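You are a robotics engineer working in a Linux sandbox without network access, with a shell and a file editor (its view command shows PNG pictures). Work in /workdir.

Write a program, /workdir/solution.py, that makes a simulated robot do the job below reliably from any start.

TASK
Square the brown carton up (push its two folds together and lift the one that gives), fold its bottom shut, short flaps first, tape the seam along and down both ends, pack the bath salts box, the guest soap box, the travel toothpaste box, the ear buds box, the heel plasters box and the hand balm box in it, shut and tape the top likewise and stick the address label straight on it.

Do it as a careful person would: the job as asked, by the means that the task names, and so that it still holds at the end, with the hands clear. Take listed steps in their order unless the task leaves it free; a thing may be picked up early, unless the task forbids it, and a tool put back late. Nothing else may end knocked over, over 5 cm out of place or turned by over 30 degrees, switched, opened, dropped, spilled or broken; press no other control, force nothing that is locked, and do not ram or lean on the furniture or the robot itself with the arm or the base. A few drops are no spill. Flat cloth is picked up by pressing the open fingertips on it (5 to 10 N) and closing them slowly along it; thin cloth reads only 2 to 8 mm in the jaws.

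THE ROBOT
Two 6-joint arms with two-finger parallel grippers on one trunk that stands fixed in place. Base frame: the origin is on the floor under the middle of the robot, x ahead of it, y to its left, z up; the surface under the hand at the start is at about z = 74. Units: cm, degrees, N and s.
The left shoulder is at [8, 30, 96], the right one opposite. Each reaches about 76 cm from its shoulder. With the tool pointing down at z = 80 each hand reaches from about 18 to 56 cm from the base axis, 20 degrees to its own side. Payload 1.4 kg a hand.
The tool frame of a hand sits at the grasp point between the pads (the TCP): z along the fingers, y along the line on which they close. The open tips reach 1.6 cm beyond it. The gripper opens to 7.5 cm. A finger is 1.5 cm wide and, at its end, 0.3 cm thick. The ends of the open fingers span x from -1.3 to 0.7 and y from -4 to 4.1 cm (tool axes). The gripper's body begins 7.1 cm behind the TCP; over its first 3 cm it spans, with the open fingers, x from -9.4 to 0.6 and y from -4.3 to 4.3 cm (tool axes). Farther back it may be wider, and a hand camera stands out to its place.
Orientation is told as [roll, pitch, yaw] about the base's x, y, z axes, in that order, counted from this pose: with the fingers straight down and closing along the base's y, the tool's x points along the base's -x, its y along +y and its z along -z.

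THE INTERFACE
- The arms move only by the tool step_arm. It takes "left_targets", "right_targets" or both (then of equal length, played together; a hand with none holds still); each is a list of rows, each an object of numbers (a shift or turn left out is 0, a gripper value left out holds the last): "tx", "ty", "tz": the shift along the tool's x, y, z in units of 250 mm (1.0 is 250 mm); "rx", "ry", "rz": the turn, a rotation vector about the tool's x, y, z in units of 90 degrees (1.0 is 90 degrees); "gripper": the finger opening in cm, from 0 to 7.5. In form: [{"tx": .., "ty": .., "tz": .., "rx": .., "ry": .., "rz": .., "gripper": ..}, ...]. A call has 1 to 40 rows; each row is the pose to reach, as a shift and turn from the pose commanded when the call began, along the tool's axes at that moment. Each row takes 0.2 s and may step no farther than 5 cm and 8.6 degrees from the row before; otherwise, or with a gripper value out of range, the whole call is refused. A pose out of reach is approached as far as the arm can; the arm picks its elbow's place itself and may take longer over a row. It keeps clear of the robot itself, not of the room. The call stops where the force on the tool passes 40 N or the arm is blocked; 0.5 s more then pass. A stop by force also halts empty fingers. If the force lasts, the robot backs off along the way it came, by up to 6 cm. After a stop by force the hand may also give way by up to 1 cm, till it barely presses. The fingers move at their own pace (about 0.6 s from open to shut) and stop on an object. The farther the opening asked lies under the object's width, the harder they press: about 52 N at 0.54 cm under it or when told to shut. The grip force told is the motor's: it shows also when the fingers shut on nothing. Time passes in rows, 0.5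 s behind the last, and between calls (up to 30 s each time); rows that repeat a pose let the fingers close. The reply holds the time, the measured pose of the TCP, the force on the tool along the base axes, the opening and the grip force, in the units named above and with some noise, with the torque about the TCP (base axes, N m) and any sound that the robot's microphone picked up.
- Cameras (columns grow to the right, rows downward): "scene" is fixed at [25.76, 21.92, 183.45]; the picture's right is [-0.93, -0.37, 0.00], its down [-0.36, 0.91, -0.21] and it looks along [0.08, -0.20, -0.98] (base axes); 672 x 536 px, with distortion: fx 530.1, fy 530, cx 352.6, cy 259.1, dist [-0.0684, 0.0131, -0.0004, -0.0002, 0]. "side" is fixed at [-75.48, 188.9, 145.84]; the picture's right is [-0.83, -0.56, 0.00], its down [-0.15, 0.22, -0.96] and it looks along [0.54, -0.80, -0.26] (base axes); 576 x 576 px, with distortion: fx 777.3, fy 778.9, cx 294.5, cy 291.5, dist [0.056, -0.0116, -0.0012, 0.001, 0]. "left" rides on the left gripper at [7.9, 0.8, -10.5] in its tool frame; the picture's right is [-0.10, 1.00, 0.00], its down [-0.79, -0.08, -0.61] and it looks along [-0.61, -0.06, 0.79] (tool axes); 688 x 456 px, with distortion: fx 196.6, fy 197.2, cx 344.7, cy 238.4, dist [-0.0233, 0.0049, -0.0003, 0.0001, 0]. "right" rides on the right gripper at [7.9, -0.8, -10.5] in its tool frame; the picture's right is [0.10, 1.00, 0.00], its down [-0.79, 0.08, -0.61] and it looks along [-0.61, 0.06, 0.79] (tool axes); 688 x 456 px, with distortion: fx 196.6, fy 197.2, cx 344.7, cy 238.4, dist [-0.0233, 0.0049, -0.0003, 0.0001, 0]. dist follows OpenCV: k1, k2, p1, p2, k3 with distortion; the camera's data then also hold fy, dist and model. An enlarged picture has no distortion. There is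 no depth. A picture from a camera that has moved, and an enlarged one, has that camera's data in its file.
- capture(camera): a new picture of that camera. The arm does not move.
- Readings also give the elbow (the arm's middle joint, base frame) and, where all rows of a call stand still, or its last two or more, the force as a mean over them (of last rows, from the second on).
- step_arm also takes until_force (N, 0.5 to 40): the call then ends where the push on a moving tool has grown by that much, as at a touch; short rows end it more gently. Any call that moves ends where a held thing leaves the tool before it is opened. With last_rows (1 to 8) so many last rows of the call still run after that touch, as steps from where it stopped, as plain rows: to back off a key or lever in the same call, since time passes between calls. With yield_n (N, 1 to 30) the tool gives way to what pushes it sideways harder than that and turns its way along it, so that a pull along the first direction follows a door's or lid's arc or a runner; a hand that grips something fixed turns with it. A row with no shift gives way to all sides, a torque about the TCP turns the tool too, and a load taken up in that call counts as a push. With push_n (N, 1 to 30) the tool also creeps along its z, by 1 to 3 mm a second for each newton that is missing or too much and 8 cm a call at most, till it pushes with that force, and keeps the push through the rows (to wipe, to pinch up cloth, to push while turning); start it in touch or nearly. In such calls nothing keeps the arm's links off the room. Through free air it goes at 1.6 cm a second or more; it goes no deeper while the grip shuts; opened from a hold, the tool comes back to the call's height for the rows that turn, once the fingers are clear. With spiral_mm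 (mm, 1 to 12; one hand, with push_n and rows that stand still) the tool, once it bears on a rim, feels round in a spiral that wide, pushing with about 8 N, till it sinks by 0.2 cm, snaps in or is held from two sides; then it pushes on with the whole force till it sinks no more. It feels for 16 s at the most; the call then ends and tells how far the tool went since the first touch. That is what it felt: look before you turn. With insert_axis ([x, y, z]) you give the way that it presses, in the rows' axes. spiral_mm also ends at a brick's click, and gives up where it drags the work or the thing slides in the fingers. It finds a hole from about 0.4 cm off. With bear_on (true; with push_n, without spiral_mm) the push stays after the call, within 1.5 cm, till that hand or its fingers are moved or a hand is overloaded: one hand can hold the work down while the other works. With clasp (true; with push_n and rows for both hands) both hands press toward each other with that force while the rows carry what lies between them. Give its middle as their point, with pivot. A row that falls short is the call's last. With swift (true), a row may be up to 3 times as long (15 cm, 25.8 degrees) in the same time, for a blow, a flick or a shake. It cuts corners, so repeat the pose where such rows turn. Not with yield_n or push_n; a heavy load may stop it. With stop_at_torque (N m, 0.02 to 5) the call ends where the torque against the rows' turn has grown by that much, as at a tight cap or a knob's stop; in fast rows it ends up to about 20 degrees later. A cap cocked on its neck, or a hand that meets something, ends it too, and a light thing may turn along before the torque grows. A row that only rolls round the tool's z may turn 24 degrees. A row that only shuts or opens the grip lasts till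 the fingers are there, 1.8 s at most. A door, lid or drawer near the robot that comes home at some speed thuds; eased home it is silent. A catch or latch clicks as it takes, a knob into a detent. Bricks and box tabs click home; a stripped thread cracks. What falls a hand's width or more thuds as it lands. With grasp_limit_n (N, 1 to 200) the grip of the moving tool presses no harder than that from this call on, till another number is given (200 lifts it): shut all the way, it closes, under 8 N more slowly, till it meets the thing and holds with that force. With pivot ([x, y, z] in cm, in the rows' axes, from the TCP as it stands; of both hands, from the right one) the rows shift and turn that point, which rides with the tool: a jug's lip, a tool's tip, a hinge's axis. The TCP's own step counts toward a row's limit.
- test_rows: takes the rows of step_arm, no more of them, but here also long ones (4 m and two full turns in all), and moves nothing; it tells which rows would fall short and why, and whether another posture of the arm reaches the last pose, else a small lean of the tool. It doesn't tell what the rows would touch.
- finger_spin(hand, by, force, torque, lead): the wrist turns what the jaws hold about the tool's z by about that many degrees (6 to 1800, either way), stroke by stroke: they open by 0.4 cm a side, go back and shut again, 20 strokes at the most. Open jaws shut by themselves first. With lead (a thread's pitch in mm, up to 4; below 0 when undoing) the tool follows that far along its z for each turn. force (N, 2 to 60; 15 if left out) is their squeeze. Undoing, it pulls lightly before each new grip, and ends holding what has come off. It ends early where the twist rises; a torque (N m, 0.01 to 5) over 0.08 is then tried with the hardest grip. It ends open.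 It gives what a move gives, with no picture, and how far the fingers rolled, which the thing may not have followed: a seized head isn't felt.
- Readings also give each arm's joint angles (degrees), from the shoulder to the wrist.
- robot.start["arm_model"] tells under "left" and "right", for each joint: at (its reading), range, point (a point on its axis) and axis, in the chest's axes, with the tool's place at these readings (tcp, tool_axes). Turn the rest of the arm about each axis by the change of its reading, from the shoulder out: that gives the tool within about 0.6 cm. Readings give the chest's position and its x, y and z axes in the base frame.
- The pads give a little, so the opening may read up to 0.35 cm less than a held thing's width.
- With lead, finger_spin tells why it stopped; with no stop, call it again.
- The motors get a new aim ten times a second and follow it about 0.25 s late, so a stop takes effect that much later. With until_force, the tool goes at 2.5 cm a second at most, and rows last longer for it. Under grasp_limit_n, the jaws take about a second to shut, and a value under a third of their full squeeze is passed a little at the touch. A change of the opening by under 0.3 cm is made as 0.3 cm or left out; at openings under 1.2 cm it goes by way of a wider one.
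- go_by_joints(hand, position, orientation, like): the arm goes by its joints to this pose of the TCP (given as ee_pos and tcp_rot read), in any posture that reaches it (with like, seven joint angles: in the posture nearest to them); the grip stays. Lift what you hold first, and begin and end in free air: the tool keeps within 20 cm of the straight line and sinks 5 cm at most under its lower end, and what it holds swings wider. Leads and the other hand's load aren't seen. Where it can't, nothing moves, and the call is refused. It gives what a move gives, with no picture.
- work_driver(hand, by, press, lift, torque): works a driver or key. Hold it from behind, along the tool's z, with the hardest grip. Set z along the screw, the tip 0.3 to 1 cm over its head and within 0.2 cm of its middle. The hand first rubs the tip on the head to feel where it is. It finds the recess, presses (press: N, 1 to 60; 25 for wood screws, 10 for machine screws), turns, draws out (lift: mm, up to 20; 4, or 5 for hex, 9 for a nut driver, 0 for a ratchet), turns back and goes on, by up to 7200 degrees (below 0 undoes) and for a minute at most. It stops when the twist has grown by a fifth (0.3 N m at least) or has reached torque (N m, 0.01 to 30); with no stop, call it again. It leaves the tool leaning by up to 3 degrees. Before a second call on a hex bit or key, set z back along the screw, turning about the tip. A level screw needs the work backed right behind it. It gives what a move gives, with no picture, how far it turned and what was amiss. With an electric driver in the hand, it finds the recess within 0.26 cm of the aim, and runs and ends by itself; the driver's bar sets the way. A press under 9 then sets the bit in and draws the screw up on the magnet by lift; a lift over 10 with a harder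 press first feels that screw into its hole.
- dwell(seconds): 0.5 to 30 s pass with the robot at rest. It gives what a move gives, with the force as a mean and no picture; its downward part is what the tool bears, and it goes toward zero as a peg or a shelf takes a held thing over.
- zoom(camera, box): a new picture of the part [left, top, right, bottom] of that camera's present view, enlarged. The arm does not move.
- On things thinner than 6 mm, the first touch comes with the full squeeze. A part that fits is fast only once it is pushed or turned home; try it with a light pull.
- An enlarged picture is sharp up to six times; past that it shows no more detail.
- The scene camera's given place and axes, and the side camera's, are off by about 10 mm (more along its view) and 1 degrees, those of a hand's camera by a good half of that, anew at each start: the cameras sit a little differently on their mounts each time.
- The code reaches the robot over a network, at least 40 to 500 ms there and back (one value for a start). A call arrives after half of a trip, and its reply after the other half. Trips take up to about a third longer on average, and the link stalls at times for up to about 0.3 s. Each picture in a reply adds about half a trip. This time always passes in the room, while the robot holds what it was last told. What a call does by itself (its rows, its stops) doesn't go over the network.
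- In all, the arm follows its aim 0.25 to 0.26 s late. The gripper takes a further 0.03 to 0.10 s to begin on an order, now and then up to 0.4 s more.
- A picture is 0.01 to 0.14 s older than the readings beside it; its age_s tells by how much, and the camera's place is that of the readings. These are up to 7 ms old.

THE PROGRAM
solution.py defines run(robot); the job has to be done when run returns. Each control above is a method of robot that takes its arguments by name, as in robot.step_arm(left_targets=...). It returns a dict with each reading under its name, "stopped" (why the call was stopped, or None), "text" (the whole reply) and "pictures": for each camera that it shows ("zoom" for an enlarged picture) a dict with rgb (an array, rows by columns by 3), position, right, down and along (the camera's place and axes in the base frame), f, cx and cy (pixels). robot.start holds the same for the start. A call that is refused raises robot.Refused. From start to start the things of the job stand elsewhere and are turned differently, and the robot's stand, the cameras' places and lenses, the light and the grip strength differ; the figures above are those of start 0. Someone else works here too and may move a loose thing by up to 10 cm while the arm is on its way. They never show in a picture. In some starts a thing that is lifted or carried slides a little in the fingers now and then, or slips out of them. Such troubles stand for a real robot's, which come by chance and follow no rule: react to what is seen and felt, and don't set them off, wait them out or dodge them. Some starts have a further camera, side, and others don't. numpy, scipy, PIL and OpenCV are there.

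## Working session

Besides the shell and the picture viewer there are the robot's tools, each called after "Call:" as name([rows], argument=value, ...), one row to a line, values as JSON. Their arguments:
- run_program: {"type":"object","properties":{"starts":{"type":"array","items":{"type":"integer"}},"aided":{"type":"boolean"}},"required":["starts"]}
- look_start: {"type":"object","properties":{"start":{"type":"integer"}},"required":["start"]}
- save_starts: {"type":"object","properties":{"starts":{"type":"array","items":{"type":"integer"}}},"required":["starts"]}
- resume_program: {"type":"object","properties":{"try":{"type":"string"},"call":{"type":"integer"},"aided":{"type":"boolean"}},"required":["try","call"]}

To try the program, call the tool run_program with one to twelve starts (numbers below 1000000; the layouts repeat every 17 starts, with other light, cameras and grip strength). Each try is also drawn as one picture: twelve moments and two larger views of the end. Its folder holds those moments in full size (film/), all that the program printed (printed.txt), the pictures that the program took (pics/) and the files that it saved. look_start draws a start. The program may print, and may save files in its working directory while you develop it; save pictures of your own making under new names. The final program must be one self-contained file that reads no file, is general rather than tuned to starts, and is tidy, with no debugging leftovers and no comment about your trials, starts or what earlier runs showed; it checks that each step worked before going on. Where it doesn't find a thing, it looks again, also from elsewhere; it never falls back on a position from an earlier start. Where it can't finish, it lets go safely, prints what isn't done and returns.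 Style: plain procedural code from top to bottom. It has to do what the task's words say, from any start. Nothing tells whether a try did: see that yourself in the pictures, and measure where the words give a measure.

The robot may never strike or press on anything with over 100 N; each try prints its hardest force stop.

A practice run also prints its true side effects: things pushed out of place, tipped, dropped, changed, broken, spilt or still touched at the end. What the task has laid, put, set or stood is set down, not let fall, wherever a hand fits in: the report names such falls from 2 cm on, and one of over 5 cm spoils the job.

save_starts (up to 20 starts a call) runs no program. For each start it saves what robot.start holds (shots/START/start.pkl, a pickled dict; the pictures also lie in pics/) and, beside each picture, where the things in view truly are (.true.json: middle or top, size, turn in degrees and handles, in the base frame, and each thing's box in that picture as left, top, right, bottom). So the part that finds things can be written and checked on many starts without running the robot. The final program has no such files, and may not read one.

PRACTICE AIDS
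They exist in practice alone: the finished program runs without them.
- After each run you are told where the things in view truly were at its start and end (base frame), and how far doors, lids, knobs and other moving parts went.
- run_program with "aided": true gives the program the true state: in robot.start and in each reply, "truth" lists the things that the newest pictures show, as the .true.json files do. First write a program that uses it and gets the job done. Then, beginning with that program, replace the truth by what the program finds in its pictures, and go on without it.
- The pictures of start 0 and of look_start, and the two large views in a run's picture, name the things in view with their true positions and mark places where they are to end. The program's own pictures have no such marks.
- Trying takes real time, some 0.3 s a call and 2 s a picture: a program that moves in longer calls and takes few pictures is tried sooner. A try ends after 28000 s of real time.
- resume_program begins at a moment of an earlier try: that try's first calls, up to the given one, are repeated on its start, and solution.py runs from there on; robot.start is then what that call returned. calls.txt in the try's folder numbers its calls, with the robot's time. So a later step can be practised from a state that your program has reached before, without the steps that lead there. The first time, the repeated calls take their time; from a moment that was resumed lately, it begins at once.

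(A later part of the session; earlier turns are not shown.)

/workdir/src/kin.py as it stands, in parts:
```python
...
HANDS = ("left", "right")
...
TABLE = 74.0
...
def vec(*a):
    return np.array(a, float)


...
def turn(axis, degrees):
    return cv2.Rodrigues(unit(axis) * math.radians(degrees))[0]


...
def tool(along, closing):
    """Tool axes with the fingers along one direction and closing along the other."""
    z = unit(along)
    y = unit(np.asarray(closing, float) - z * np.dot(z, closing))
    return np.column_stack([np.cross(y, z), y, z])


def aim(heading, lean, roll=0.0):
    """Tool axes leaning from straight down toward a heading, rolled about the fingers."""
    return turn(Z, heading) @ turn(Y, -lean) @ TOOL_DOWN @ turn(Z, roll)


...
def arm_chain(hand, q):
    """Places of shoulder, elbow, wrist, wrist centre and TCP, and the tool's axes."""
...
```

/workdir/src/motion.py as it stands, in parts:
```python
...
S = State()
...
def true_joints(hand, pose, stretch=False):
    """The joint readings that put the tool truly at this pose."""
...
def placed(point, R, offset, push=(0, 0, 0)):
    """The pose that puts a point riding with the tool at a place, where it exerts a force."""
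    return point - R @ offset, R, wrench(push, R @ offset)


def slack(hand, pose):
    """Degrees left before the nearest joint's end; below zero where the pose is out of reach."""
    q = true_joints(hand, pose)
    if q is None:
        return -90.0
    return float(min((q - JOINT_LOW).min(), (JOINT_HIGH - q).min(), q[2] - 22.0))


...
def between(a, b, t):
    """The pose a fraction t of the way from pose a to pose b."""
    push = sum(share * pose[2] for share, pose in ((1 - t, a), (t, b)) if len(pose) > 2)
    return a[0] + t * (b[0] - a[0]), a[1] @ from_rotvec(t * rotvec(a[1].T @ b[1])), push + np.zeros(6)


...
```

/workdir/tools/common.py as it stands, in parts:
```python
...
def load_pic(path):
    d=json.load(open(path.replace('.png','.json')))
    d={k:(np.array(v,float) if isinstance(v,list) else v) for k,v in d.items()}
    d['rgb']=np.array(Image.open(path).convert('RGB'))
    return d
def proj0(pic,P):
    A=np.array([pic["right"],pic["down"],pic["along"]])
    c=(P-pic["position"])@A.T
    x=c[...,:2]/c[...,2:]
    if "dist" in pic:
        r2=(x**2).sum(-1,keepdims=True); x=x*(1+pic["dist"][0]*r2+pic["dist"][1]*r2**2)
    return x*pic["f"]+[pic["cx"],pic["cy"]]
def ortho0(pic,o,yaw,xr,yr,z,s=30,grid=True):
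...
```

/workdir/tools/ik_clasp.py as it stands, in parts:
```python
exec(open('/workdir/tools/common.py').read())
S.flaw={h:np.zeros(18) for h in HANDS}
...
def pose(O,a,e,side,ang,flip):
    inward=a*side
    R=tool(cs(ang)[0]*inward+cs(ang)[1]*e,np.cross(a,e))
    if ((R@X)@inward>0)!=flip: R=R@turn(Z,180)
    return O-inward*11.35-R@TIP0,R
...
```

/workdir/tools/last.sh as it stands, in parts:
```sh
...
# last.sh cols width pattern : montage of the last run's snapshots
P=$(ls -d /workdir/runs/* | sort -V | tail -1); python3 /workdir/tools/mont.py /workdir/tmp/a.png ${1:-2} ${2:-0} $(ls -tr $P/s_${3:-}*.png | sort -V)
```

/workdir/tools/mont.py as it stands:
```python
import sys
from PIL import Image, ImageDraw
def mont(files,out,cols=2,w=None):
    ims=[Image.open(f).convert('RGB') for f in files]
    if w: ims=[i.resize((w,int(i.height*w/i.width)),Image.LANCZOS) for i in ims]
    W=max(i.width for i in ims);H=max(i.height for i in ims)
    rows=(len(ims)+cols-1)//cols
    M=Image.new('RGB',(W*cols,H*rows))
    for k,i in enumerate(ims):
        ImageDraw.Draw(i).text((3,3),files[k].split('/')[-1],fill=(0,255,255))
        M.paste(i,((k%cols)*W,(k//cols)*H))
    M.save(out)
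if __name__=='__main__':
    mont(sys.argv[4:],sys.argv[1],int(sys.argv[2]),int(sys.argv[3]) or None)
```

Call:
run_program(starts=[5], aided=true)

```text
start 5: the program ran to its end; ended at 32 s after 16 calls; force stops 0; side effects: none; picture: runs/027_start5/film.png
truly, at the start (base frame, cm): brown carton middle [50.3, 3.5, 74.2], turned -90.0 degrees; bath salts box middle [52.3, 31.6, 76.0], turned -140.0 degrees; brown carton inside top [45.8, 3.5, 81.8], turned -90.0 degrees; guest soap box middle [43.6, 20.6, 75.5], turned 149.0 degrees; travel toothpaste box middle [70.2, 3.2, 75.4], turned -93.0 degrees; ear buds box middle [60.4, -30.4, 75.9], turned 28.0 degrees; heel plasters box middle [54.5, 46.1, 75.2], turned -149.0 degrees; hand balm box middle [46.7, -31.2, 76.0], turned -75.0 degrees; address label middle [69.8, 25.5, 81.5], turned -74.0 degrees; brown carton back bottom flap middle [41.3, -11.5, 75.1], turned to 0.0 degrees (shut 90.0, open 0.0); brown carton right bottom flap middle [41.7, -15.0, 74.4], turned to -0.0 degrees (shut 90.0, open 0.0); brown carton back wall middle [50.2, -11.5, 75.1], turned to 178.0 degrees (shut 90.0, open 0.0); brown carton front bottom flap middle [41.4, 3.5, 74.2], turned to 0.0 degrees (shut 90.0, open 0.0); brown carton left bottom flap middle [41.8, 7.0, 74.8], turned to 0.0 degrees (shut 90.0, open 0.0); brown carton left wall middle [50.3, 7.0, 74.8], turned to 2.0 degrees (shut 90.0, open 0.0); brown carton back top flap middle [59.1, -11.5, 75.1], turned to 0.0 degrees (shut 90.0, open 0.0)
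truly, at the end (base frame, cm): brown carton middle [50.3, 3.5, 74.2], turned -90.0 degrees; bath salts box middle [52.3, 31.6, 76.0], turned -140.0 degrees; brown carton inside top [45.8, 3.5, 81.8], turned -90.0 degrees; guest soap box middle [43.6, 20.6, 75.5], turned 149.0 degrees; travel toothpaste box middle [70.2, 3.2, 75.4], turned -93.0 degrees; ear buds box middle [60.4, -30.4, 75.9], turned 28.0 degrees; heel plasters box middle [54.5, 46.1, 75.2], turned -149.0 degrees; hand balm box middle [46.7, -31.2, 76.0], turned -75.0 degrees; address label middle [69.8, 25.5, 81.5], turned -74.0 degrees; brown carton left bottom flap middle [41.8, 7.0, 74.8], turned to 0.0 degrees (shut 90.0, open 0.0); brown carton front bottom flap middle [41.4, 3.5, 74.2], turned to 0.0 degrees (shut 90.0, open 0.0); brown carton left wall middle [50.3, 7.0, 74.8], turned to 2.0 degrees (shut 90.0, open 0.0); brown carton back bottom flap middle [41.3, -11.5, 75.1], turned to 0.0 degrees (shut 90.0, open 0.0); brown carton back wall middle [50.2, -11.5, 75.1], turned to 178.0 degrees (shut 90.0, open 0.0); brown carton left top flap middle [58.8, 7.0, 74.8], turned to 0.0 degrees (shut 90.0, open 0.0); brown carton front top flap middle [59.1, 3.5, 74.2], turned to 0.0 degrees (shut 90.0, open 0.0)
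truly, parts that move: brown carton back bottom flap turns from 90 (shut) to 0 (open) degrees: 0 at the start, 0 to 0 on the way, 0 at the end; brown carton right bottom flap turns from 90 (shut) to 0 (open) degrees: -0 at the start, -0 to -0 on the way, -0 at the end; brown carton back wall turns from 90 (shut) to 0 (open) degrees: 178 at the start, 178 to 178 on the way, 178 at the end; brown carton front bottom flap turns from 90 (shut) to 0 (open) degrees: 0 at the start, 0 to 0 on the way, 0 at the end; brown carton left bottom flap turns from 90 (shut) to 0 (open) degrees: 0 at the start, 0 to 0 on the way, 0 at the end; brown carton left wall turns from 90 (shut) to 0 (open) degrees: 2 at the start, 2 to 2 on the way, 2 at the end; brown carton back top flap turns from 90 (shut) to 0 (open) degrees: 0 at the start, 0 to 0 on the way, 0 at the end; brown carton left top flap turns from 90 (shut) to 0 (open) degrees: 0 at the start, 0 to 0 on the way, 0 at the end
[ 22.98  -1.4  180.59]
[0.75 0.63 0.23]
5.207147631076353
16.959595388455796
== checkpoint end at call 16 t=32.2
```

```bash
cd /workdir && cat > tools/hand_view.py <<'EOF'
exec(open('/workdir/tools/common.py').read())
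out=pickle.load(open('runs/027_start5/hand.pkl','rb'))
ims=[]
for n,z,p,R,g,q in out:
    s=22
    zs=np.arange(-26,4,1/s); ws=np.arange(13,-13,-1/s)
    gz,gw=np.meshgrid(zs,ws)
    if n[0]=='a': L=np.stack([gw,gw*0,gz],-1)
    else: L=np.stack([gw*0-2,gw,gz],-1)
    z={k:(np.array(v) if isinstance(v,list) else v) for k,v in z.items()}
    u=proj0(z,L@R.T+p).astype(np.float32)
    im=cv2.remap(z['rgb'],u[...,0],u[...,1],cv2.INTER_LINEAR)
    im=(255*(im/255.)**0.6).astype(np.uint8)
    for a in range(-26,5,1):
        for b in range(-13,14,1):
            cv2.circle(im,(int((a+26)*s),int((13-b)*s)),2 if (a%5==0 and b%5==0) else 1,(0,255,255) if (a%5==0 or b%5==0) else (255,0,0),-1)
    cv2.circle(im,(26*s,13*s),6,(0,255,0),1)
    cv2.putText(im,n,(5,20),0,0.7,(255,255,0),2)
    ims.append(im)
Image.fromarray(np.vstack([np.hstack(ims[:2]),np.hstack(ims[2:])])).save('tmp/a.png')
EOF
python3 tools/hand_view.py
```

```text
(no output)
```

View /workdir/tmp/a.png

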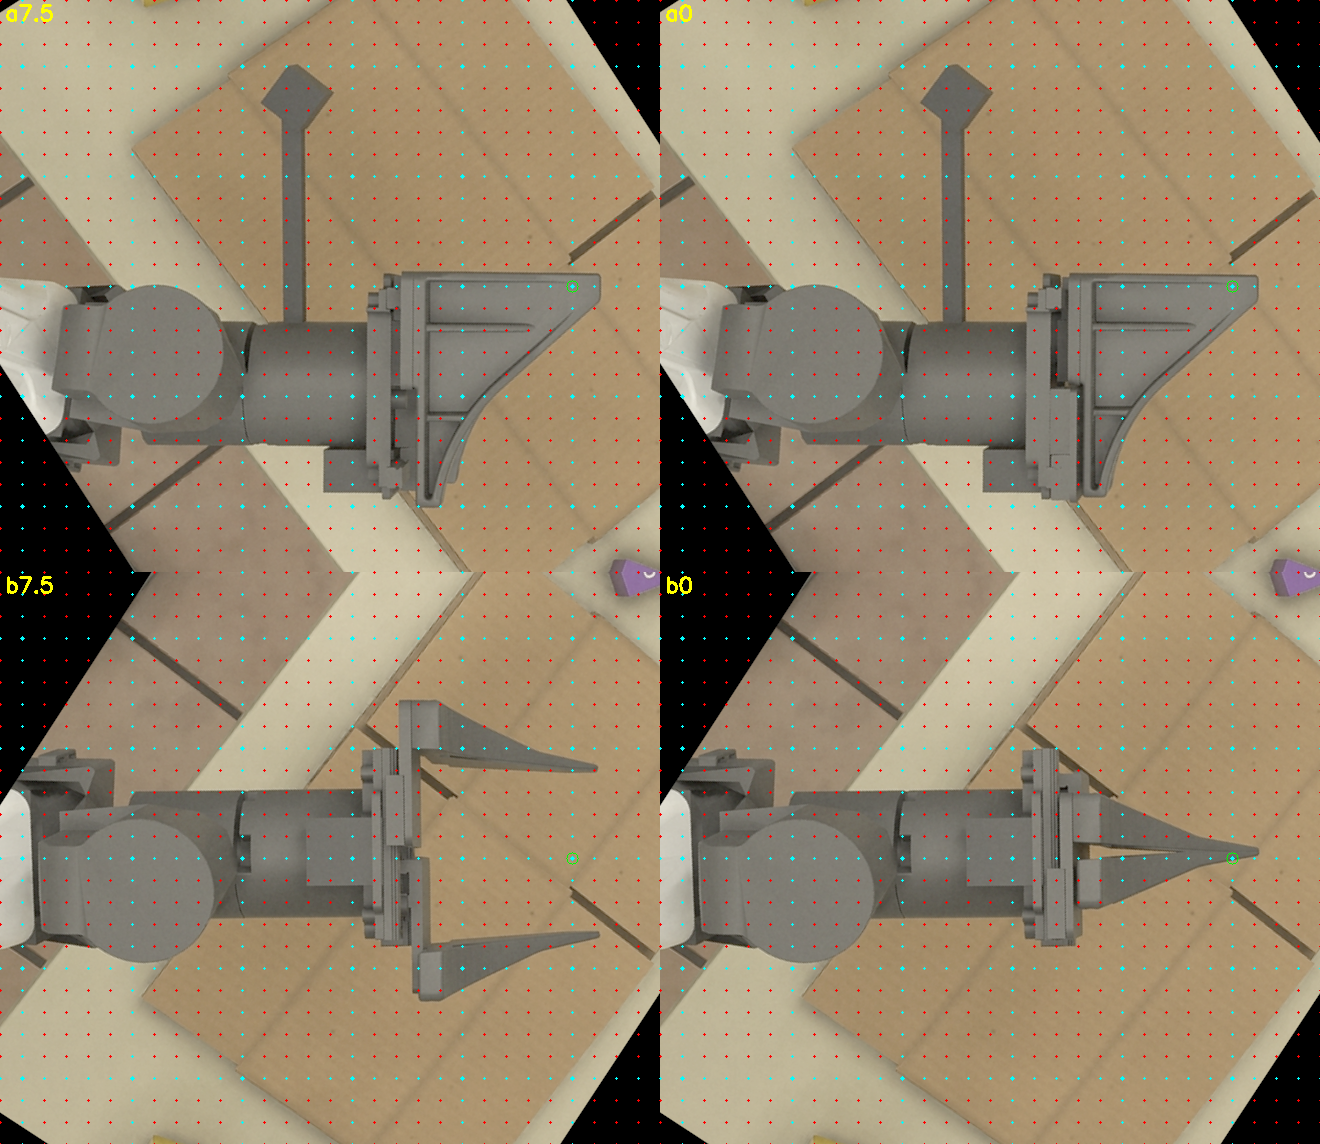

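```bash
cd /workdir && cat > tools/overview.py <<'EOF'
exec(open('/workdir/tools/common.py').read())
ims=[]
for k in range(17):
    pic=load_pic(f'shots/{k}/pics/000_scene.png')
    s=3.0
    im=ortho0(pic,(0,0),-90,(-68,68),(0,100),75,s,grid=False)
    f=lambda x,y:(int((68-y)*s),int((100-x)*s))
    for x in range(0,100,10):
        for y in range(-60,61,10): cv2.circle(im,f(x,y),1 if y else 2,(0,0,255),-1)
    cv2.circle(im,f(40,0),4,(0,255,0),1)
    cv2.putText(im,str(k),(5,20),0,0.7,(255,255,0),2)
    ims.append(im)
ims+= [ims[0]*0]*3
Image.fromarray(np.vstack([np.hstack(ims[i*4:i*4+4]) for i in range(5)])).save('tmp/a.png')
EOF
python3 tools/overview.py
```

```text
(no output)
```

View /workdir/tmp/a.png

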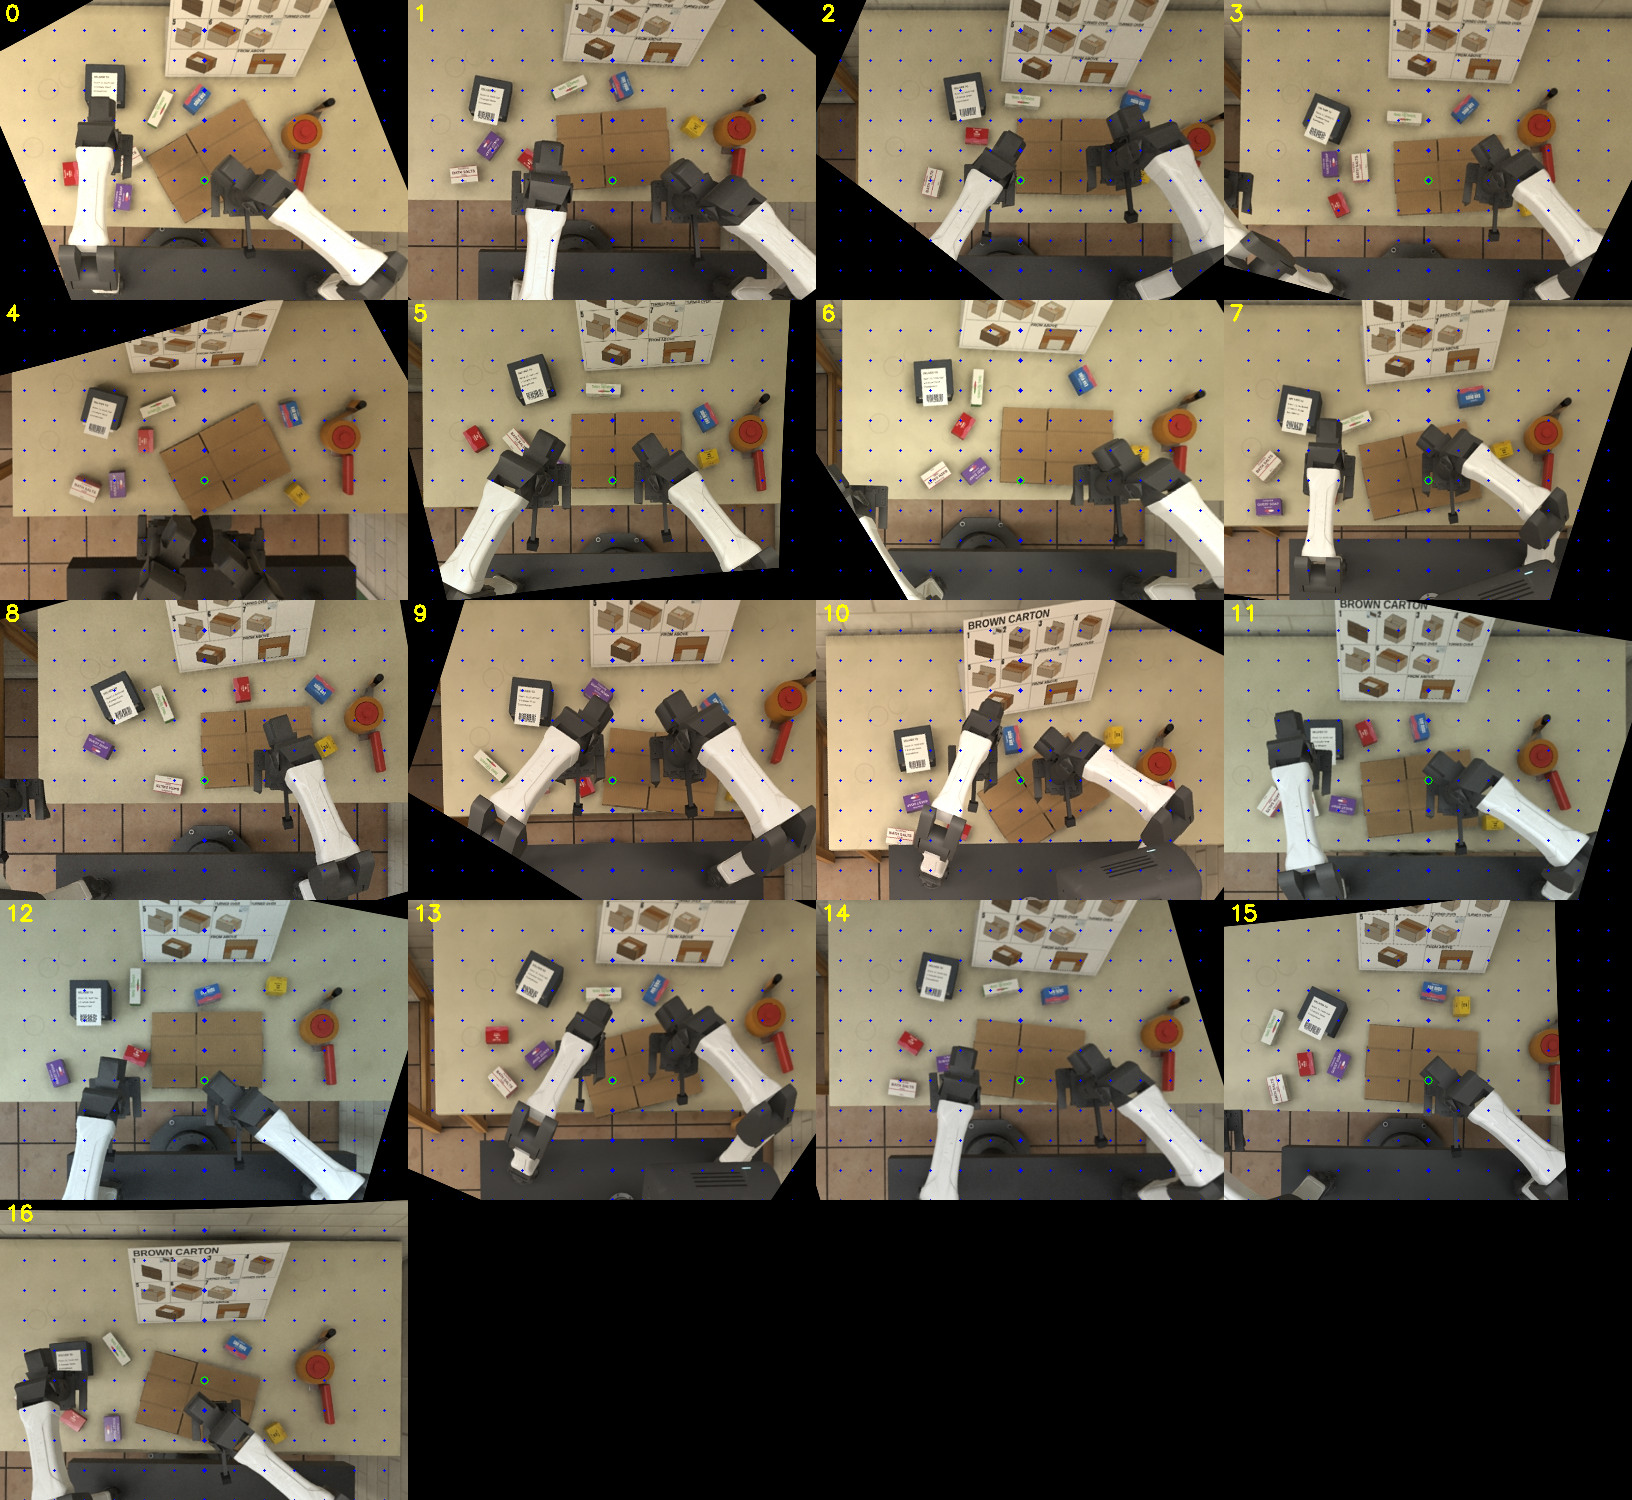

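```bash
cd /workdir && cat > src/shapes.py <<'EOF'


# ---------------------------------------------------------------- shapes and clearance

# Balls (x, y, z, radius) in the tool frame that cover a finger, y from its inner face, and the rest of the hand.
FINGER = np.array([
    (0.25, 0.15, 1.3, 0.3), (-0.6, 0.15, 1.3, 0.3), (0.2, 0.3, 0.2, 0.4), (-0.7, 0.3, 0.2, 0.4), (-1.6, 0.3, 0.2, 0.4),
    (0.1, 0.5, -1.2, 0.5), (-1.3, 0.5, -1.2, 0.5), (-2.7, 0.5, -1.2, 0.5), (-0.1, 0.8, -2.7, 0.75),
    (-2.0, 0.8, -2.7, 0.75), (-3.8, 0.8, -2.7, 0.75), (-0.3, 1.2, -4.3, 1.0), (-2.6, 1.2, -4.3, 1.0),
    (-4.9, 1.2, -4.3, 1.0), (-0.4, 1.7, -6.2, 1.1), (-2.5, 1.7, -6.2, 1.1), (-4.6, 1.7, -6.2, 1.1),
    (-6.6, 1.7, -6.0, 1.1), (-8.6, 1.7, -6.5, 1.1)])
PALM = np.array(
    [(x, y, -8.3, 1.3) for x in (-8.3, -5.7, -3.1, -0.5) for y in (-3.3, -1.1, 1.1, 3.3)]
    + [(-4.4, 0, -11.5, 3.0), (-4.4, 0, -14.5, 3.0), (-8.2, 0, -10.4, 1.8), (-4.4, 0, -18.0, 4.2)]
    + [(x, 0, -12.6, 0.8) for x in (-0.5, 1.0, 2.5, 4.0, 5.5, 7.0)] + [(8.5, 0, -12.1, 2.0)])
TIP = vec(-0.2, 0, 1.6)


def moved(balls, pose):
    return np.column_stack([pose[0] + balls[:, :3] @ pose[1].T, balls[:, 3]])


def finger_balls(opening, beyond=9.0):
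    """Balls of both fingers, without those nearer to the tips than a given z."""
    one = FINGER[FINGER[:, 2] < beyond] + (0, opening / 2, 0, 0)
    return np.vstack([one, one * (1, -1, 1, 1)])


def arm_balls(hand, q):
    (shoulder, elbow, wrist, centre, _), _ = arm_chain(hand, q)
    bend = elbow + turn(Z, q[0]) @ turn(Y, q[1] + q[2] - 90) @ vec(6.0, 0, 6.0)
    links = ((shoulder, elbow, 5, 4.3), (bend, wrist, 5, 3.8), (wrist, centre, 2, 3.8))
    return np.array([(*(a + (b - a) * t), r) for a, b, n, r in links for t in np.arange(1, n + 1) / n])


def body_balls(hand, pose, opening, beyond=9.0, arm=True):
    balls = moved(np.vstack([finger_balls(opening, beyond), PALM]), pose)
    return np.vstack([balls, arm_balls(hand, true_joints(hand, pose, True))]) if arm else balls


def block(centre, R, half):
    return np.asarray(centre, float), R, np.asarray(half, float)


def clearance(balls, blocks):
    """The least distance between some balls and some blocks."""
    if not len(blocks):
        return 99.0
    centres, axes, halves = (np.array(part) for part in zip(*blocks))
    out = abs((balls[None, :, :3] - centres[:, None]) @ axes) - halves[:, None]
    distance = np.linalg.norm(np.maximum(out, 0), axis=2) + np.minimum(out.max(2), 0)
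    return float((distance - balls[:, 3]).min())


def apart(a, b):
    """The least distance between two sets of balls."""
    return float((np.linalg.norm(a[:, None, :3] - b[:, :3], axis=2) - a[:, 3:] - b[:, 3]).min())


# The squared carton's frame: x to its right wall, y to its front wall, z to its top.
WALL = 0.35
LONG, WIDE, HIGH = 11.35, 7.85, 5.05
FLAP = 7.55
FACES = {"right": X, "left": -X, "front": Y, "back": -Y}
ENDS = {"top": 1.0, "bottom": -1.0}


def is_short(face):
    return face in ("left", "right")


def flap_frame(face, end, angle):
    """A flap's hinge, and its axes: along the hinge, to its free edge and out of its outer face."""
    out, up = FACES[face], ENDS[end] * Z
    hinge = out * ((LONG if is_short(face) else WIDE) - WALL / 2) + up * (HIGH - WALL * is_short(face))
    c, s = math.cos(math.radians(angle)), math.sin(math.radians(angle))
    edge, normal = c * up - s * out, c * out + s * up
    return hinge, np.column_stack([np.cross(edge, normal), edge, normal])


def carton_blocks(pose, flaps, without=()):
    """Walls and flaps of the squared carton; flaps maps (face, end) to an angle from the wall's line."""
    p, R = pose[:2]
    blocks = []
    for face, out in FACES.items():
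        half = (WALL / 2, WIDE, HIGH - WALL) if is_short(face) else (LONG, WALL / 2, HIGH)
        blocks.append(block(p + R @ (out * ((LONG if is_short(face) else WIDE) - WALL / 2)), R, half))
        for end in ENDS:
            if (face, end) not in without:
                hinge, axes = flap_frame(face, end, flaps.get((face, end), 0.0))
                blocks.append(block(p + R @ (hinge + axes[:, 1] * FLAP / 2), R @ axes,
                                    (7.2 if is_short(face) else 10.7, FLAP / 2, WALL / 2)))
    return blocks


TABLE_TOP = block((70, 0, TABLE - 5), np.eye(3), (55, 90, 5))
STAND = block((0, 0, 50), np.eye(3), (13, 42, 40))
EOF
echo "kin motion shapes" > src/ORDER
cat >> tools/common.py <<'EOF'
S.flaw={h:np.zeros(18) for h in HANDS}; S.load={h:(0.0,np.zeros(3)) for h in HANDS}
def cs(th): return math.cos(math.radians(th)), math.sin(math.radians(th))
EOF
cat > tools/ik_tape2.py <<'EOF'
exec(open('/workdir/tools/common.py').read())
ROLLER=vec(14.17,-5.05,0)
def gun_axes(s,beta):
    c,n=cs(beta); gx=-(n*s+c*Z); gy=-c*s+n*Z
    return np.column_stack([gx,gy,np.cross(gx,gy)])
def ev(O,h,L,flip,gxp,b0,b1,b2):
    s=turn(Z,h)@X; gR=aim(0,L,180*flip); gp=vec(gxp,-1.7,-0.6); m=99
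    for top in (91.7,84.6):
        for a,n,b in ((-12.5,-5,b0),(-12.5,1,b0),(0,1.2,b1),(12.5,1,b2),(12.5,-5,b2),(12.5,-5,30)):
            G=gun_axes(s,b); P=placed(vec(O[0],O[1],top+n)+a*s,G@gR,gR.T@(ROLLER-gp))
            m=min(m,slack('right',P))
            if m<0: return m
    return m
for (b0,b1,b2) in ((-20,30,70),(15,35,55)):
  for flip,L in ((1,0),(1,15),(1,30),(1,-15),(0,55),(0,40)):
    print('beta',b0,b1,b2,'flip',flip,'L',L)
    for Ox in (34,40,46):
        print('  Ox',Ox,' | '.join(' '.join('%3d'%max(-1,ev((Ox,Oy),h,L,flip,-6,b0,b1,b2)) for h in (90,110,130,150,170,190,210)) for Oy in (-10,0,10)))
EOF
python3 tools/ik_tape2.py
```

```text
beta -20 30 70 flip 1 L 0
  Ox 34  -1  13   4  -1  -1  -1  -1 |  -1  10  21   1  -1  -1  -1 |  -1  -1  23  18  -1  -1  -1
  Ox 40   4  19   3  -1   0  -1  -1 |  -1  19  21  -1  -1  -1  -1 |  -1  -1  28  16  -1  -1  -1
  Ox 46  12  23   4  -1  -1  -1  -1 |  -1  23  21  -1  -1  -1  -1 |  -1  -1  35  16  -1  -1  -1
beta -20 30 70 flip 1 L 15
  Ox 34  -1   7  13  13  -1  -1  -1 |  -1  -1  15  24  -1  -1  -1 |  -1  -1  -1  29  -1  -1  -1
  Ox 40  -1  12  22   4  -1  -1  -1 |  -1  -1  22  19  -1  -1  -1 |  -1  -1  -1  27  -1  -1  -1
  Ox 46  -1  19  25  -1  -1  -1  -1 |  -1  -1  29  -1  -1  -1  -1 |  -1  -1  -1  -1  -1  -1  -1
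beta -20 30 70 flip 1 L 30
  Ox 34  -1  -1   7  -1  -1  -1  -1 |  -1  -1  -1  14  -1  -1  -1 |  -1  -1  -1  10  -1  -1  -1
  Ox 40  -1  -1  11  -1  -1  -1  -1 |  -1  -1  11  -1  -1  -1  -1 |  -1  -1  -1  -1  -1  -1  -1
  Ox 46  -1  -1  -1  -1  -1  -1  -1 |  -1  -1  12  -1  -1  -1  -1 |  -1  -1  -1  -1  -1  -1  -1
beta -20 30 70 flip 1 L -15
  Ox 34  -1  -1  -1  -1  -1  -1  -1 |  -1  -1  -1  -1  -1  -1  -1 |  -1  -1  -1   1  -1  -1  -1
  Ox 40  -1  -1  -1  -1  -1  -1  -1 |  -1  -1  -1  -1  -1  -1  -1 |  -1  -1   0   3  -1  -1  -1
  Ox 46  -1  -1  -1  -1  -1  -1  -1 |  -1  -1   3  -1  -1  -1  -1 |  -1  -1   8   4  -1  -1  -1
beta -20 30 70 flip 0 L 55
  Ox 34  -1  -1  -1  -1  -1  -1  -1 |  -1  -1  -1  -1  -1  -1  -1 |  -1  -1  -1  -1  -1  -1  -1
  Ox 40  -1  -1  -1  -1  -1  -1  -1 |  -1  -1  -1  -1  -1  -1  -1 |  -1  -1  -1  -1  -1  -1  -1
  Ox 46  -1  -1  -1  -1  -1  -1  -1 |  -1  -1  -1  -1  -1  -1  -1 |  -1  -1  -1  -1  -1  -1  -1
beta -20 30 70 flip 0 L 40
  Ox 34  -1  -1  -1  -1  -1  -1  -1 |  -1  -1  -1  -1  -1  -1  -1 |  -1  -1  -1  -1  -1  -1  -1
  Ox 40  -1  -1  -1  -1  -1  -1  -1 |  -1  -1  -1  -1  -1  -1  -1 |  -1  -1  -1  -1  -1  -1  -1
  Ox 46  -1  -1  -1  -1  -1  -1  -1 |  -1  -1  -1  -1  -1  -1  -1 |  -1  -1  -1  -1  -1  -1  -1
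beta 15 35 55 flip 1 L 0
  Ox 34   4   6  10  -1  -1  -1  -1 |  -1  16  21   8  -1  -1  -1 |  -1  -1  29  22   5  -1   0
  Ox 40  12  16  10  -1  -1  -1  -1 |  -1  25  24   7  -1  -1  -1 |  -1  -1  31  21   5  -1  -1
  Ox 46  23  28  11  -1  -1  -1  -1 |  -1  29  25   8  -1  -1  -1 |  -1  -1  35  22   6  -1  -1
beta 15 35 55 flip 1 L 15
  Ox 34  -1  11  19  17  -1  -1  -1 |  -1  -1  21  32  14  -1  -1 |  -1  -1  -1  35  29   7  -1
  Ox 40  -1  18  28  17  -1  -1  -1 |  -1  -1  28  34  10  -1  -1 |  -1  -1   6  42  27  -1  -1
  Ox 46  -1  24  37  17  -1  -1  -1 |  -1  -1  35  31  11  -1  -1 |  -1  -1   2  44   6  -1  -1
beta 15 35 55 flip 1 L 30
  Ox 34  -1  -1  16  20  13  -1  -1 |  -1  -1  -1  24  27   1  -1 |  -1  -1  -1  26  33  -1  -1
  Ox 40  -1  -1  21  29   5  -1  -1 |  -1  -1  21  31  22  -1  -1 |  -1  -1  -1  32  -1  -1  -1
  Ox 46  -1  -1  27  30  -1  -1  -1 |  -1  -1  26  33  -1  -1  -1 |  -1  -1  -1   0  -1  -1  -1
beta 15 35 55 flip 1 L -15
  Ox 34  -1  -1  -1  -1  -1  -1  -1 |  -1  -1  -1  -1   0  -1  -1 |  -1  -1  -1   0  -1   0  -1
  Ox 40  -1  -1  -1   0  -1  -1  -1 |  -1  -1  -1  -1  -1  -1  -1 |  -1  -1   2   3  -1  -1  -1
  Ox 46  -1  -1  -1  -1  -1  -1  -1 |  -1  -1   1  -1  -1  -1  -1 |  -1  -1   8   4  -1  -1  -1
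beta 15 35 55 flip 0 L 55
  Ox 34  -1  -1  -1  -1  -1  -1  -1 |  -1  -1  -1  -1  -1   0  -1 |  -1  -1  -1  -1  -1  -1  -1
  Ox 40  -1  -1  -1  -1  -1  -1  -1 |  -1  -1  -1  -1  -1  -1  -1 |  -1  -1  -1  -1  -1  -1  -1
  Ox 46  -1  -1  -1  -1  -1  -1  -1 |  -1  -1  -1  -1  -1  -1  -1 |  -1  -1  -1  -1  -1  -1  -1
beta 15 35 55 flip 0 L 40
  Ox 34  -1  -1  -1  -1  -1  -1  -1 |  -1  -1  -1  -1  -1  -1   0 |  -1  -1  -1  -1  -1  -1  -1
  Ox 40  -1  -1  -1  -1  -1  -1  -1 |  -1  -1  -1  -1  -1  -1  -1 |  -1  -1  -1  -1  -1  -1  -1
  Ox 46  -1  -1  -1  -1  -1  -1  -1 |  -1  -1  -1  -1  -1  -1  -1 |  -1  -1  -1  -1  -1  -1  -1
```

```bash
cd /workdir && ls runs/01[2-9]_start5/s_* runs/02[0-2]_start5/s_* | head -50
```

```text
runs/012_start5/s_z.png
runs/013_start5/s_a.png
runs/013_start5/s_b110.png
runs/013_start5/s_b125.png
runs/013_start5/s_b140.png
runs/013_start5/s_b155.png
runs/014_start5/s_b135.png
runs/014_start5/s_b150.png
runs/014_start5/s_b165.png
runs/014_start5/s_b176.png
runs/017_start5/s_0.png
runs/017_start5/s_1.png
runs/017_start5/s_2.png
runs/017_start5/s_3.png
runs/017_start5/s_4.png
runs/018_start5/s_a.png
runs/018_start5/s_b.png
runs/018_start5/s_c.png
runs/018_start5/s_d0.png
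runs/018_start5/s_d1.png
runs/018_start5/s_d2.png
runs/019_start5/s_0.png
runs/019_start5/s_1.png
runs/019_start5/s_2.png
runs/019_start5/s_3.png
runs/020_start5/s_0.png
runs/020_start5/s_1.png
runs/020_start5/s_2.png
runs/022_start5/s_a.png
```

```bash
cd /workdir && python3 tools/mont.py tmp/a.png 2 700 runs/017_start5/s_0.png runs/017_start5/s_1.png runs/019_start5/s_1.png runs/020_start5/s_1.png
```

```text
(no output)
```

View /workdir/tmp/a.png

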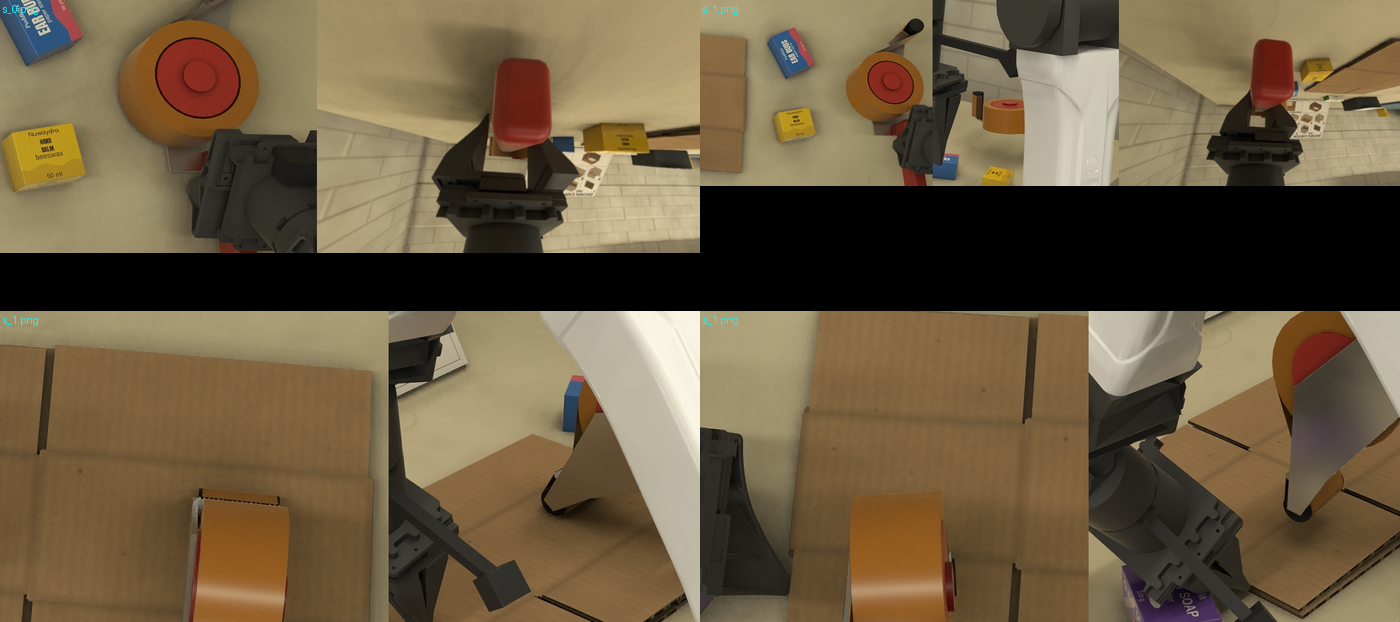

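```bash
cd /workdir && cat >> src/dev.py <<'EOF'
import itertools
def flaps_truth():
    return {tuple(k.split()[2:4]): t['now'] for k, t in S.robot.truth.items() if k.endswith('flap')}
def compose(a, b): return a[0] + a[1] @ b[0], a[1] @ b[1]
def standing(x, y, heading, up):
    """carton pose; up=+1 top up, -1 bottom up (on its top flaps)"""
    e1 = turn(Z, heading) @ X; e3 = up * Z
    return vec(x, y, TABLE + (5.25 if up > 0 else 12.62)), np.column_stack([e1, np.cross(e3, e1), e3])
def best(options, score):
    top = (-1e9, None)
    for o in options:
        m = 1e9
        for v in score(*o):
            m = min(m, v)
            if m <= top[0]: break
        else: top = (m, o)
    return top
def pinch_local(face, end, along, depth, psi, flip):
    h, A = flap_frame(face, end, 0)
    z = -cs(psi)[0] * A[:, 1] + cs(psi)[1] * A[:, 0]
    return h + along * A[:, 0] + (FLAP - depth) * A[:, 1], tool(z, A[:, 2] * (1 if flip else -1))
def tip_path(a, b, n=8, lift=1.5):
    out = []
    corners = np.array([(x, y, z) for x in (-11.35, 11.35) for y in (-7.85, 7.85) for z in (-12.62, 12.62)])
    for k in range(n + 1):
        p, R, _ = between(a, b, k / n)
        p[2] = TABLE + lift - (corners @ R.T)[:, 2].min()
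        out.append((p, R))
    return out
EOF
cat > tools/ik_tip.py <<'EOF'
exec(open('/workdir/tools/common.py').read())
exec(open('/workdir/src/dev.py').read())
for (x,y,yaw),(X1,Y1) in (((50.8,-4,-88),(48,0)),((40,0,-60),(40,0)),((33,-2,-105),(38,0)),((36,-15,-90),(40,-3)),((45,5,-90),(44,0))):
    u=turn(Z,yaw)@X; a=(vec(x,y,81.85),np.column_stack([u,-Z,np.cross(Z,u)]))
    b=standing(X1,Y1,-45,-1)
    path=tip_path(a,b,4)
    own=carton_blocks((np.zeros(3),np.eye(3)),{})
    def score(hand,face,along,psi,flip):
        L=pinch_local(face,'bottom',along,3.0,psi,flip)
        for P in path: yield slack(hand,compose(P,L))/10
        yield clearance(moved(PALM,L),own)*2
        yield clearance(moved(finger_balls(3),L),carton_blocks((np.zeros(3),np.eye(3)),{},[(face,'bottom')]))*3
        for P in path: yield clearance(body_balls(hand,compose(P,L),3),[TABLE_TOP,STAND])
    for hand in HANDS:
      for face in ('back','left','right'):
        print((x,y,yaw),hand,face,best(itertools.product([hand],[face],(-6,-3,0,3,6),range(-60,61,10),(0,1)),score))
EOF
python3 tools/ik_tip.py
```

```text
(50.8, -4, -88) left back (0.23496881128682787, ('left', 'back', 0, -30, 1))
(50.8, -4, -88) left left (-0.004915111198910438, ('left', 'left', 0, 10, 1))
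(50.8, -4, -88) left right (-9.0, ('left', 'right', -6, -60, 0))
(50.8, -4, -88) right back (-9.0, ('right', 'back', -6, -60, 0))
(50.8, -4, -88) right left (-4.738403604324015, ('right', 'left', -3, -30, 1))
(50.8, -4, -88) right right (-5.894213665901913, ('right', 'right', 0, 10, 1))
(40, 0, -60) left back (-0.5229678240395947, ('left', 'back', -6, -30, 1))
(40, 0, -60) left left (-0.55828663065478, ('left', 'left', -3, 40, 0))
(40, 0, -60) left right (-9.0, ('left', 'right', -6, -60, 0))
(40, 0, -60) right back (-9.0, ('right', 'back', -6, -60, 0))
(40, 0, -60) right left (-5.679551194789815, ('right', 'left', -6, -10, 0))
(40, 0, -60) right right (-5.962023535159375, ('right', 'right', -6, -20, 1))
(33, -2, -105) left back (-3.1750000000000087, ('left', 'back', -3, -40, 1))
(33, -2, -105) left left (-1.3833586234413073, ('left', 'left', -3, 10, 1))
(33, -2, -105) left right (-9.0, ('left', 'right', -6, -60, 0))
(33, -2, -105) right back (-9.0, ('right', 'back', -6, -60, 0))
(33, -2, -105) right left (-6.627015888524078, ('right', 'left', 6, 10, 1))
(33, -2, -105) right right (-8.356401474278167, ('right', 'right', 6, 40, 1))
(36, -15, -90) left back (-3.017578177862691, ('left', 'back', -3, -60, 1))
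(36, -15, -90) left left (-0.7725122432340084, ('left', 'left', 3, 60, 0))
(36, -15, -90) left right (-9.0, ('left', 'right', -6, -60, 0))
(36, -15, -90) right back (-9.0, ('right', 'back', -6, -60, 0))
(36, -15, -90) right left (-7.412487572485252, ('right', 'left', -6, -10, 0))
(36, -15, -90) right right (-9.0, ('right', 'right', -6, -60, 0))
(45, 5, -90) left back (-1.483509634602059, ('left', 'back', -3, -30, 1))
(45, 5, -90) left left (-0.7484386860544139, ('left', 'left', 6, 30, 1))
(45, 5, -90) left right (-9.0, ('left', 'right', -6, -60, 0))
(45, 5, -90) right back (-9.0, ('right', 'back', -6, -60, 0))
(45, 5, -90) right left (-3.954397219834243, ('right', 'left', -3, -30, 1))
(45, 5, -90) right right (-5.472358561807274, ('right', 'right', -6, -10, 1))
```

```bash
cd /workdir && cat > tools/reach.py <<'EOF'
exec(open('/workdir/tools/common.py').read())
for z in (78,84,90,97):
  for lean in (0,15,30,45,60,75,90,105):
    out=[]
    for dh in (0,30,60,90,135,180):
        ok=[r for r in range(10,85) if any(slack('right',(vec(6+r,-30,z),aim(dh,lean,ro)))>5 for ro in ((0,) if dh==0 else (0,dh,-dh)))]
        out.append(f'{ok[0]}-{ok[-1]}' if ok else '  -  ')
    print(z,lean,out)
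EOF
python3 tools/reach.py; python3 - <<'EOF'
exec(open('/workdir/tools/common.py').read())
ims=[]
for k in (1,5,12,15):
    pic=load_pic(f'shots/{k}/pics/000_scene.png'); print(pic['position'])
    ims.append(ortho0(pic,(0,0),-90,(-50,50),(-5,25),89,7,grid=True))
Image.fromarray(np.vstack([np.hstack(ims[:2]),np.hstack(ims[2:])])).save('tmp/b.png')
a=Image.open('tmp/b.png'); b=Image.open('shots/5/pics/000_side.png').convert('RGB'); 
M=Image.new('RGB',(1400,420+576)); M.paste(a,(0,0)); M.paste(b,(0,420))
import os
c=[k for k in range(17) if os.path.exists(f'shots/{k}/pics/000_side.png')]; print(c)
M.paste(Image.open(f'shots/{c[-1]}/pics/000_side.png').convert('RGB'),(600,420)); M.save('tmp/a.png')
EOF
```

```text
78 0 ['10-48', '10-50', '10-50', '10-52', '10-52', '10-48']
78 15 ['13-54', '12-56', '10-53', '10-52', '10-47', '10-41']
78 30 ['20-61', '17-61', '10-56', '10-52', '10-40', '10-33']
78 45 ['27-67', '22-66', '10-59', '10-51', '10-32', '10-25']
78 60 ['32-71', '10-71', '10-62', '10-41', '10-23', '10-18']
78 75 ['47-74', '14-73', '10-68', '10-30', '10-16', '10-12']
78 90 ['60-75', '56-73', '46-68', '10-20', '  -  ', '  -  ']
78 105 ['68-73', '65-71', '11-17', '10-10', '  -  ', '  -  ']
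84 0 ['10-47', '10-49', '10-49', '10-51', '10-51', '10-47']
84 15 ['10-53', '10-55', '10-52', '10-51', '10-45', '10-39']
84 30 ['10-60', '10-60', '10-55', '10-50', '10-36', '10-29']
84 45 ['23-66', '10-66', '10-58', '10-48', '10-27', '10-21']
84 60 ['31-71', '10-70', '10-61', '10-38', '10-19', '10-14']
84 75 ['39-75', '14-74', '10-68', '10-29', '10-12', '  -  ']
84 90 ['56-76', '52-75', '44-70', '10-16', '  -  ', '  -  ']
84 105 ['67-75', '65-73', '11-16', '  -  ', '  -  ', '  -  ']
90 0 ['10-44', '10-46', '10-46', '10-48', '10-48', '10-44']
90 15 ['10-51', '10-53', '10-50', '10-48', '10-40', '10-34']
90 30 ['10-58', '10-59', '10-54', '10-47', '10-29', '10-23']
90 45 ['13-65', '10-64', '10-57', '10-44', '10-17', '10-13']
90 60 ['25-70', '11-70', '10-60', '10-30', '  -  ', '  -  ']
90 75 ['34-75', '14-74', '12-68', '  -  ', '  -  ', '  -  ']
90 90 ['50-77', '46-75', '43-70', '  -  ', '  -  ', '  -  ']
90 105 ['65-77', '63-75', '11-67', '  -  ', '  -  ', '  -  ']
97 0 ['10-37', '10-39', '10-39', '10-41', '10-41', '10-37']
97 15 ['10-48', '10-49', '10-45', '10-40', '13-24', '  -  ']
97 30 ['10-55', '10-56', '11-50', '14-38', '  -  ', '  -  ']
97 45 ['10-62', '12-62', '13-54', '  -  ', '  -  ', '  -  ']
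97 60 ['16-69', '14-68', '17-57', '  -  ', '  -  ', '  -  ']
97 75 ['22-74', '17-72', '22-67', '  -  ', '  -  ', '  -  ']
97 90 ['36-77', '30-75', '42-70', '  -  ', '  -  ', '  -  ']
97 105 ['59-77', '59-75', '60-68', '  -  ', '  -  ', '  -  ']
[ 30.48  33.41 181.37]
[ 22.98  -1.4  180.59]
[ 33.63  12.85 180.9 ]
[ 29.71  15.19 181.07]
[0, 1, 2, 3, 4, 5, 6, 7, 8, 9, 10, 11, 12, 13, 14, 15, 16]
```

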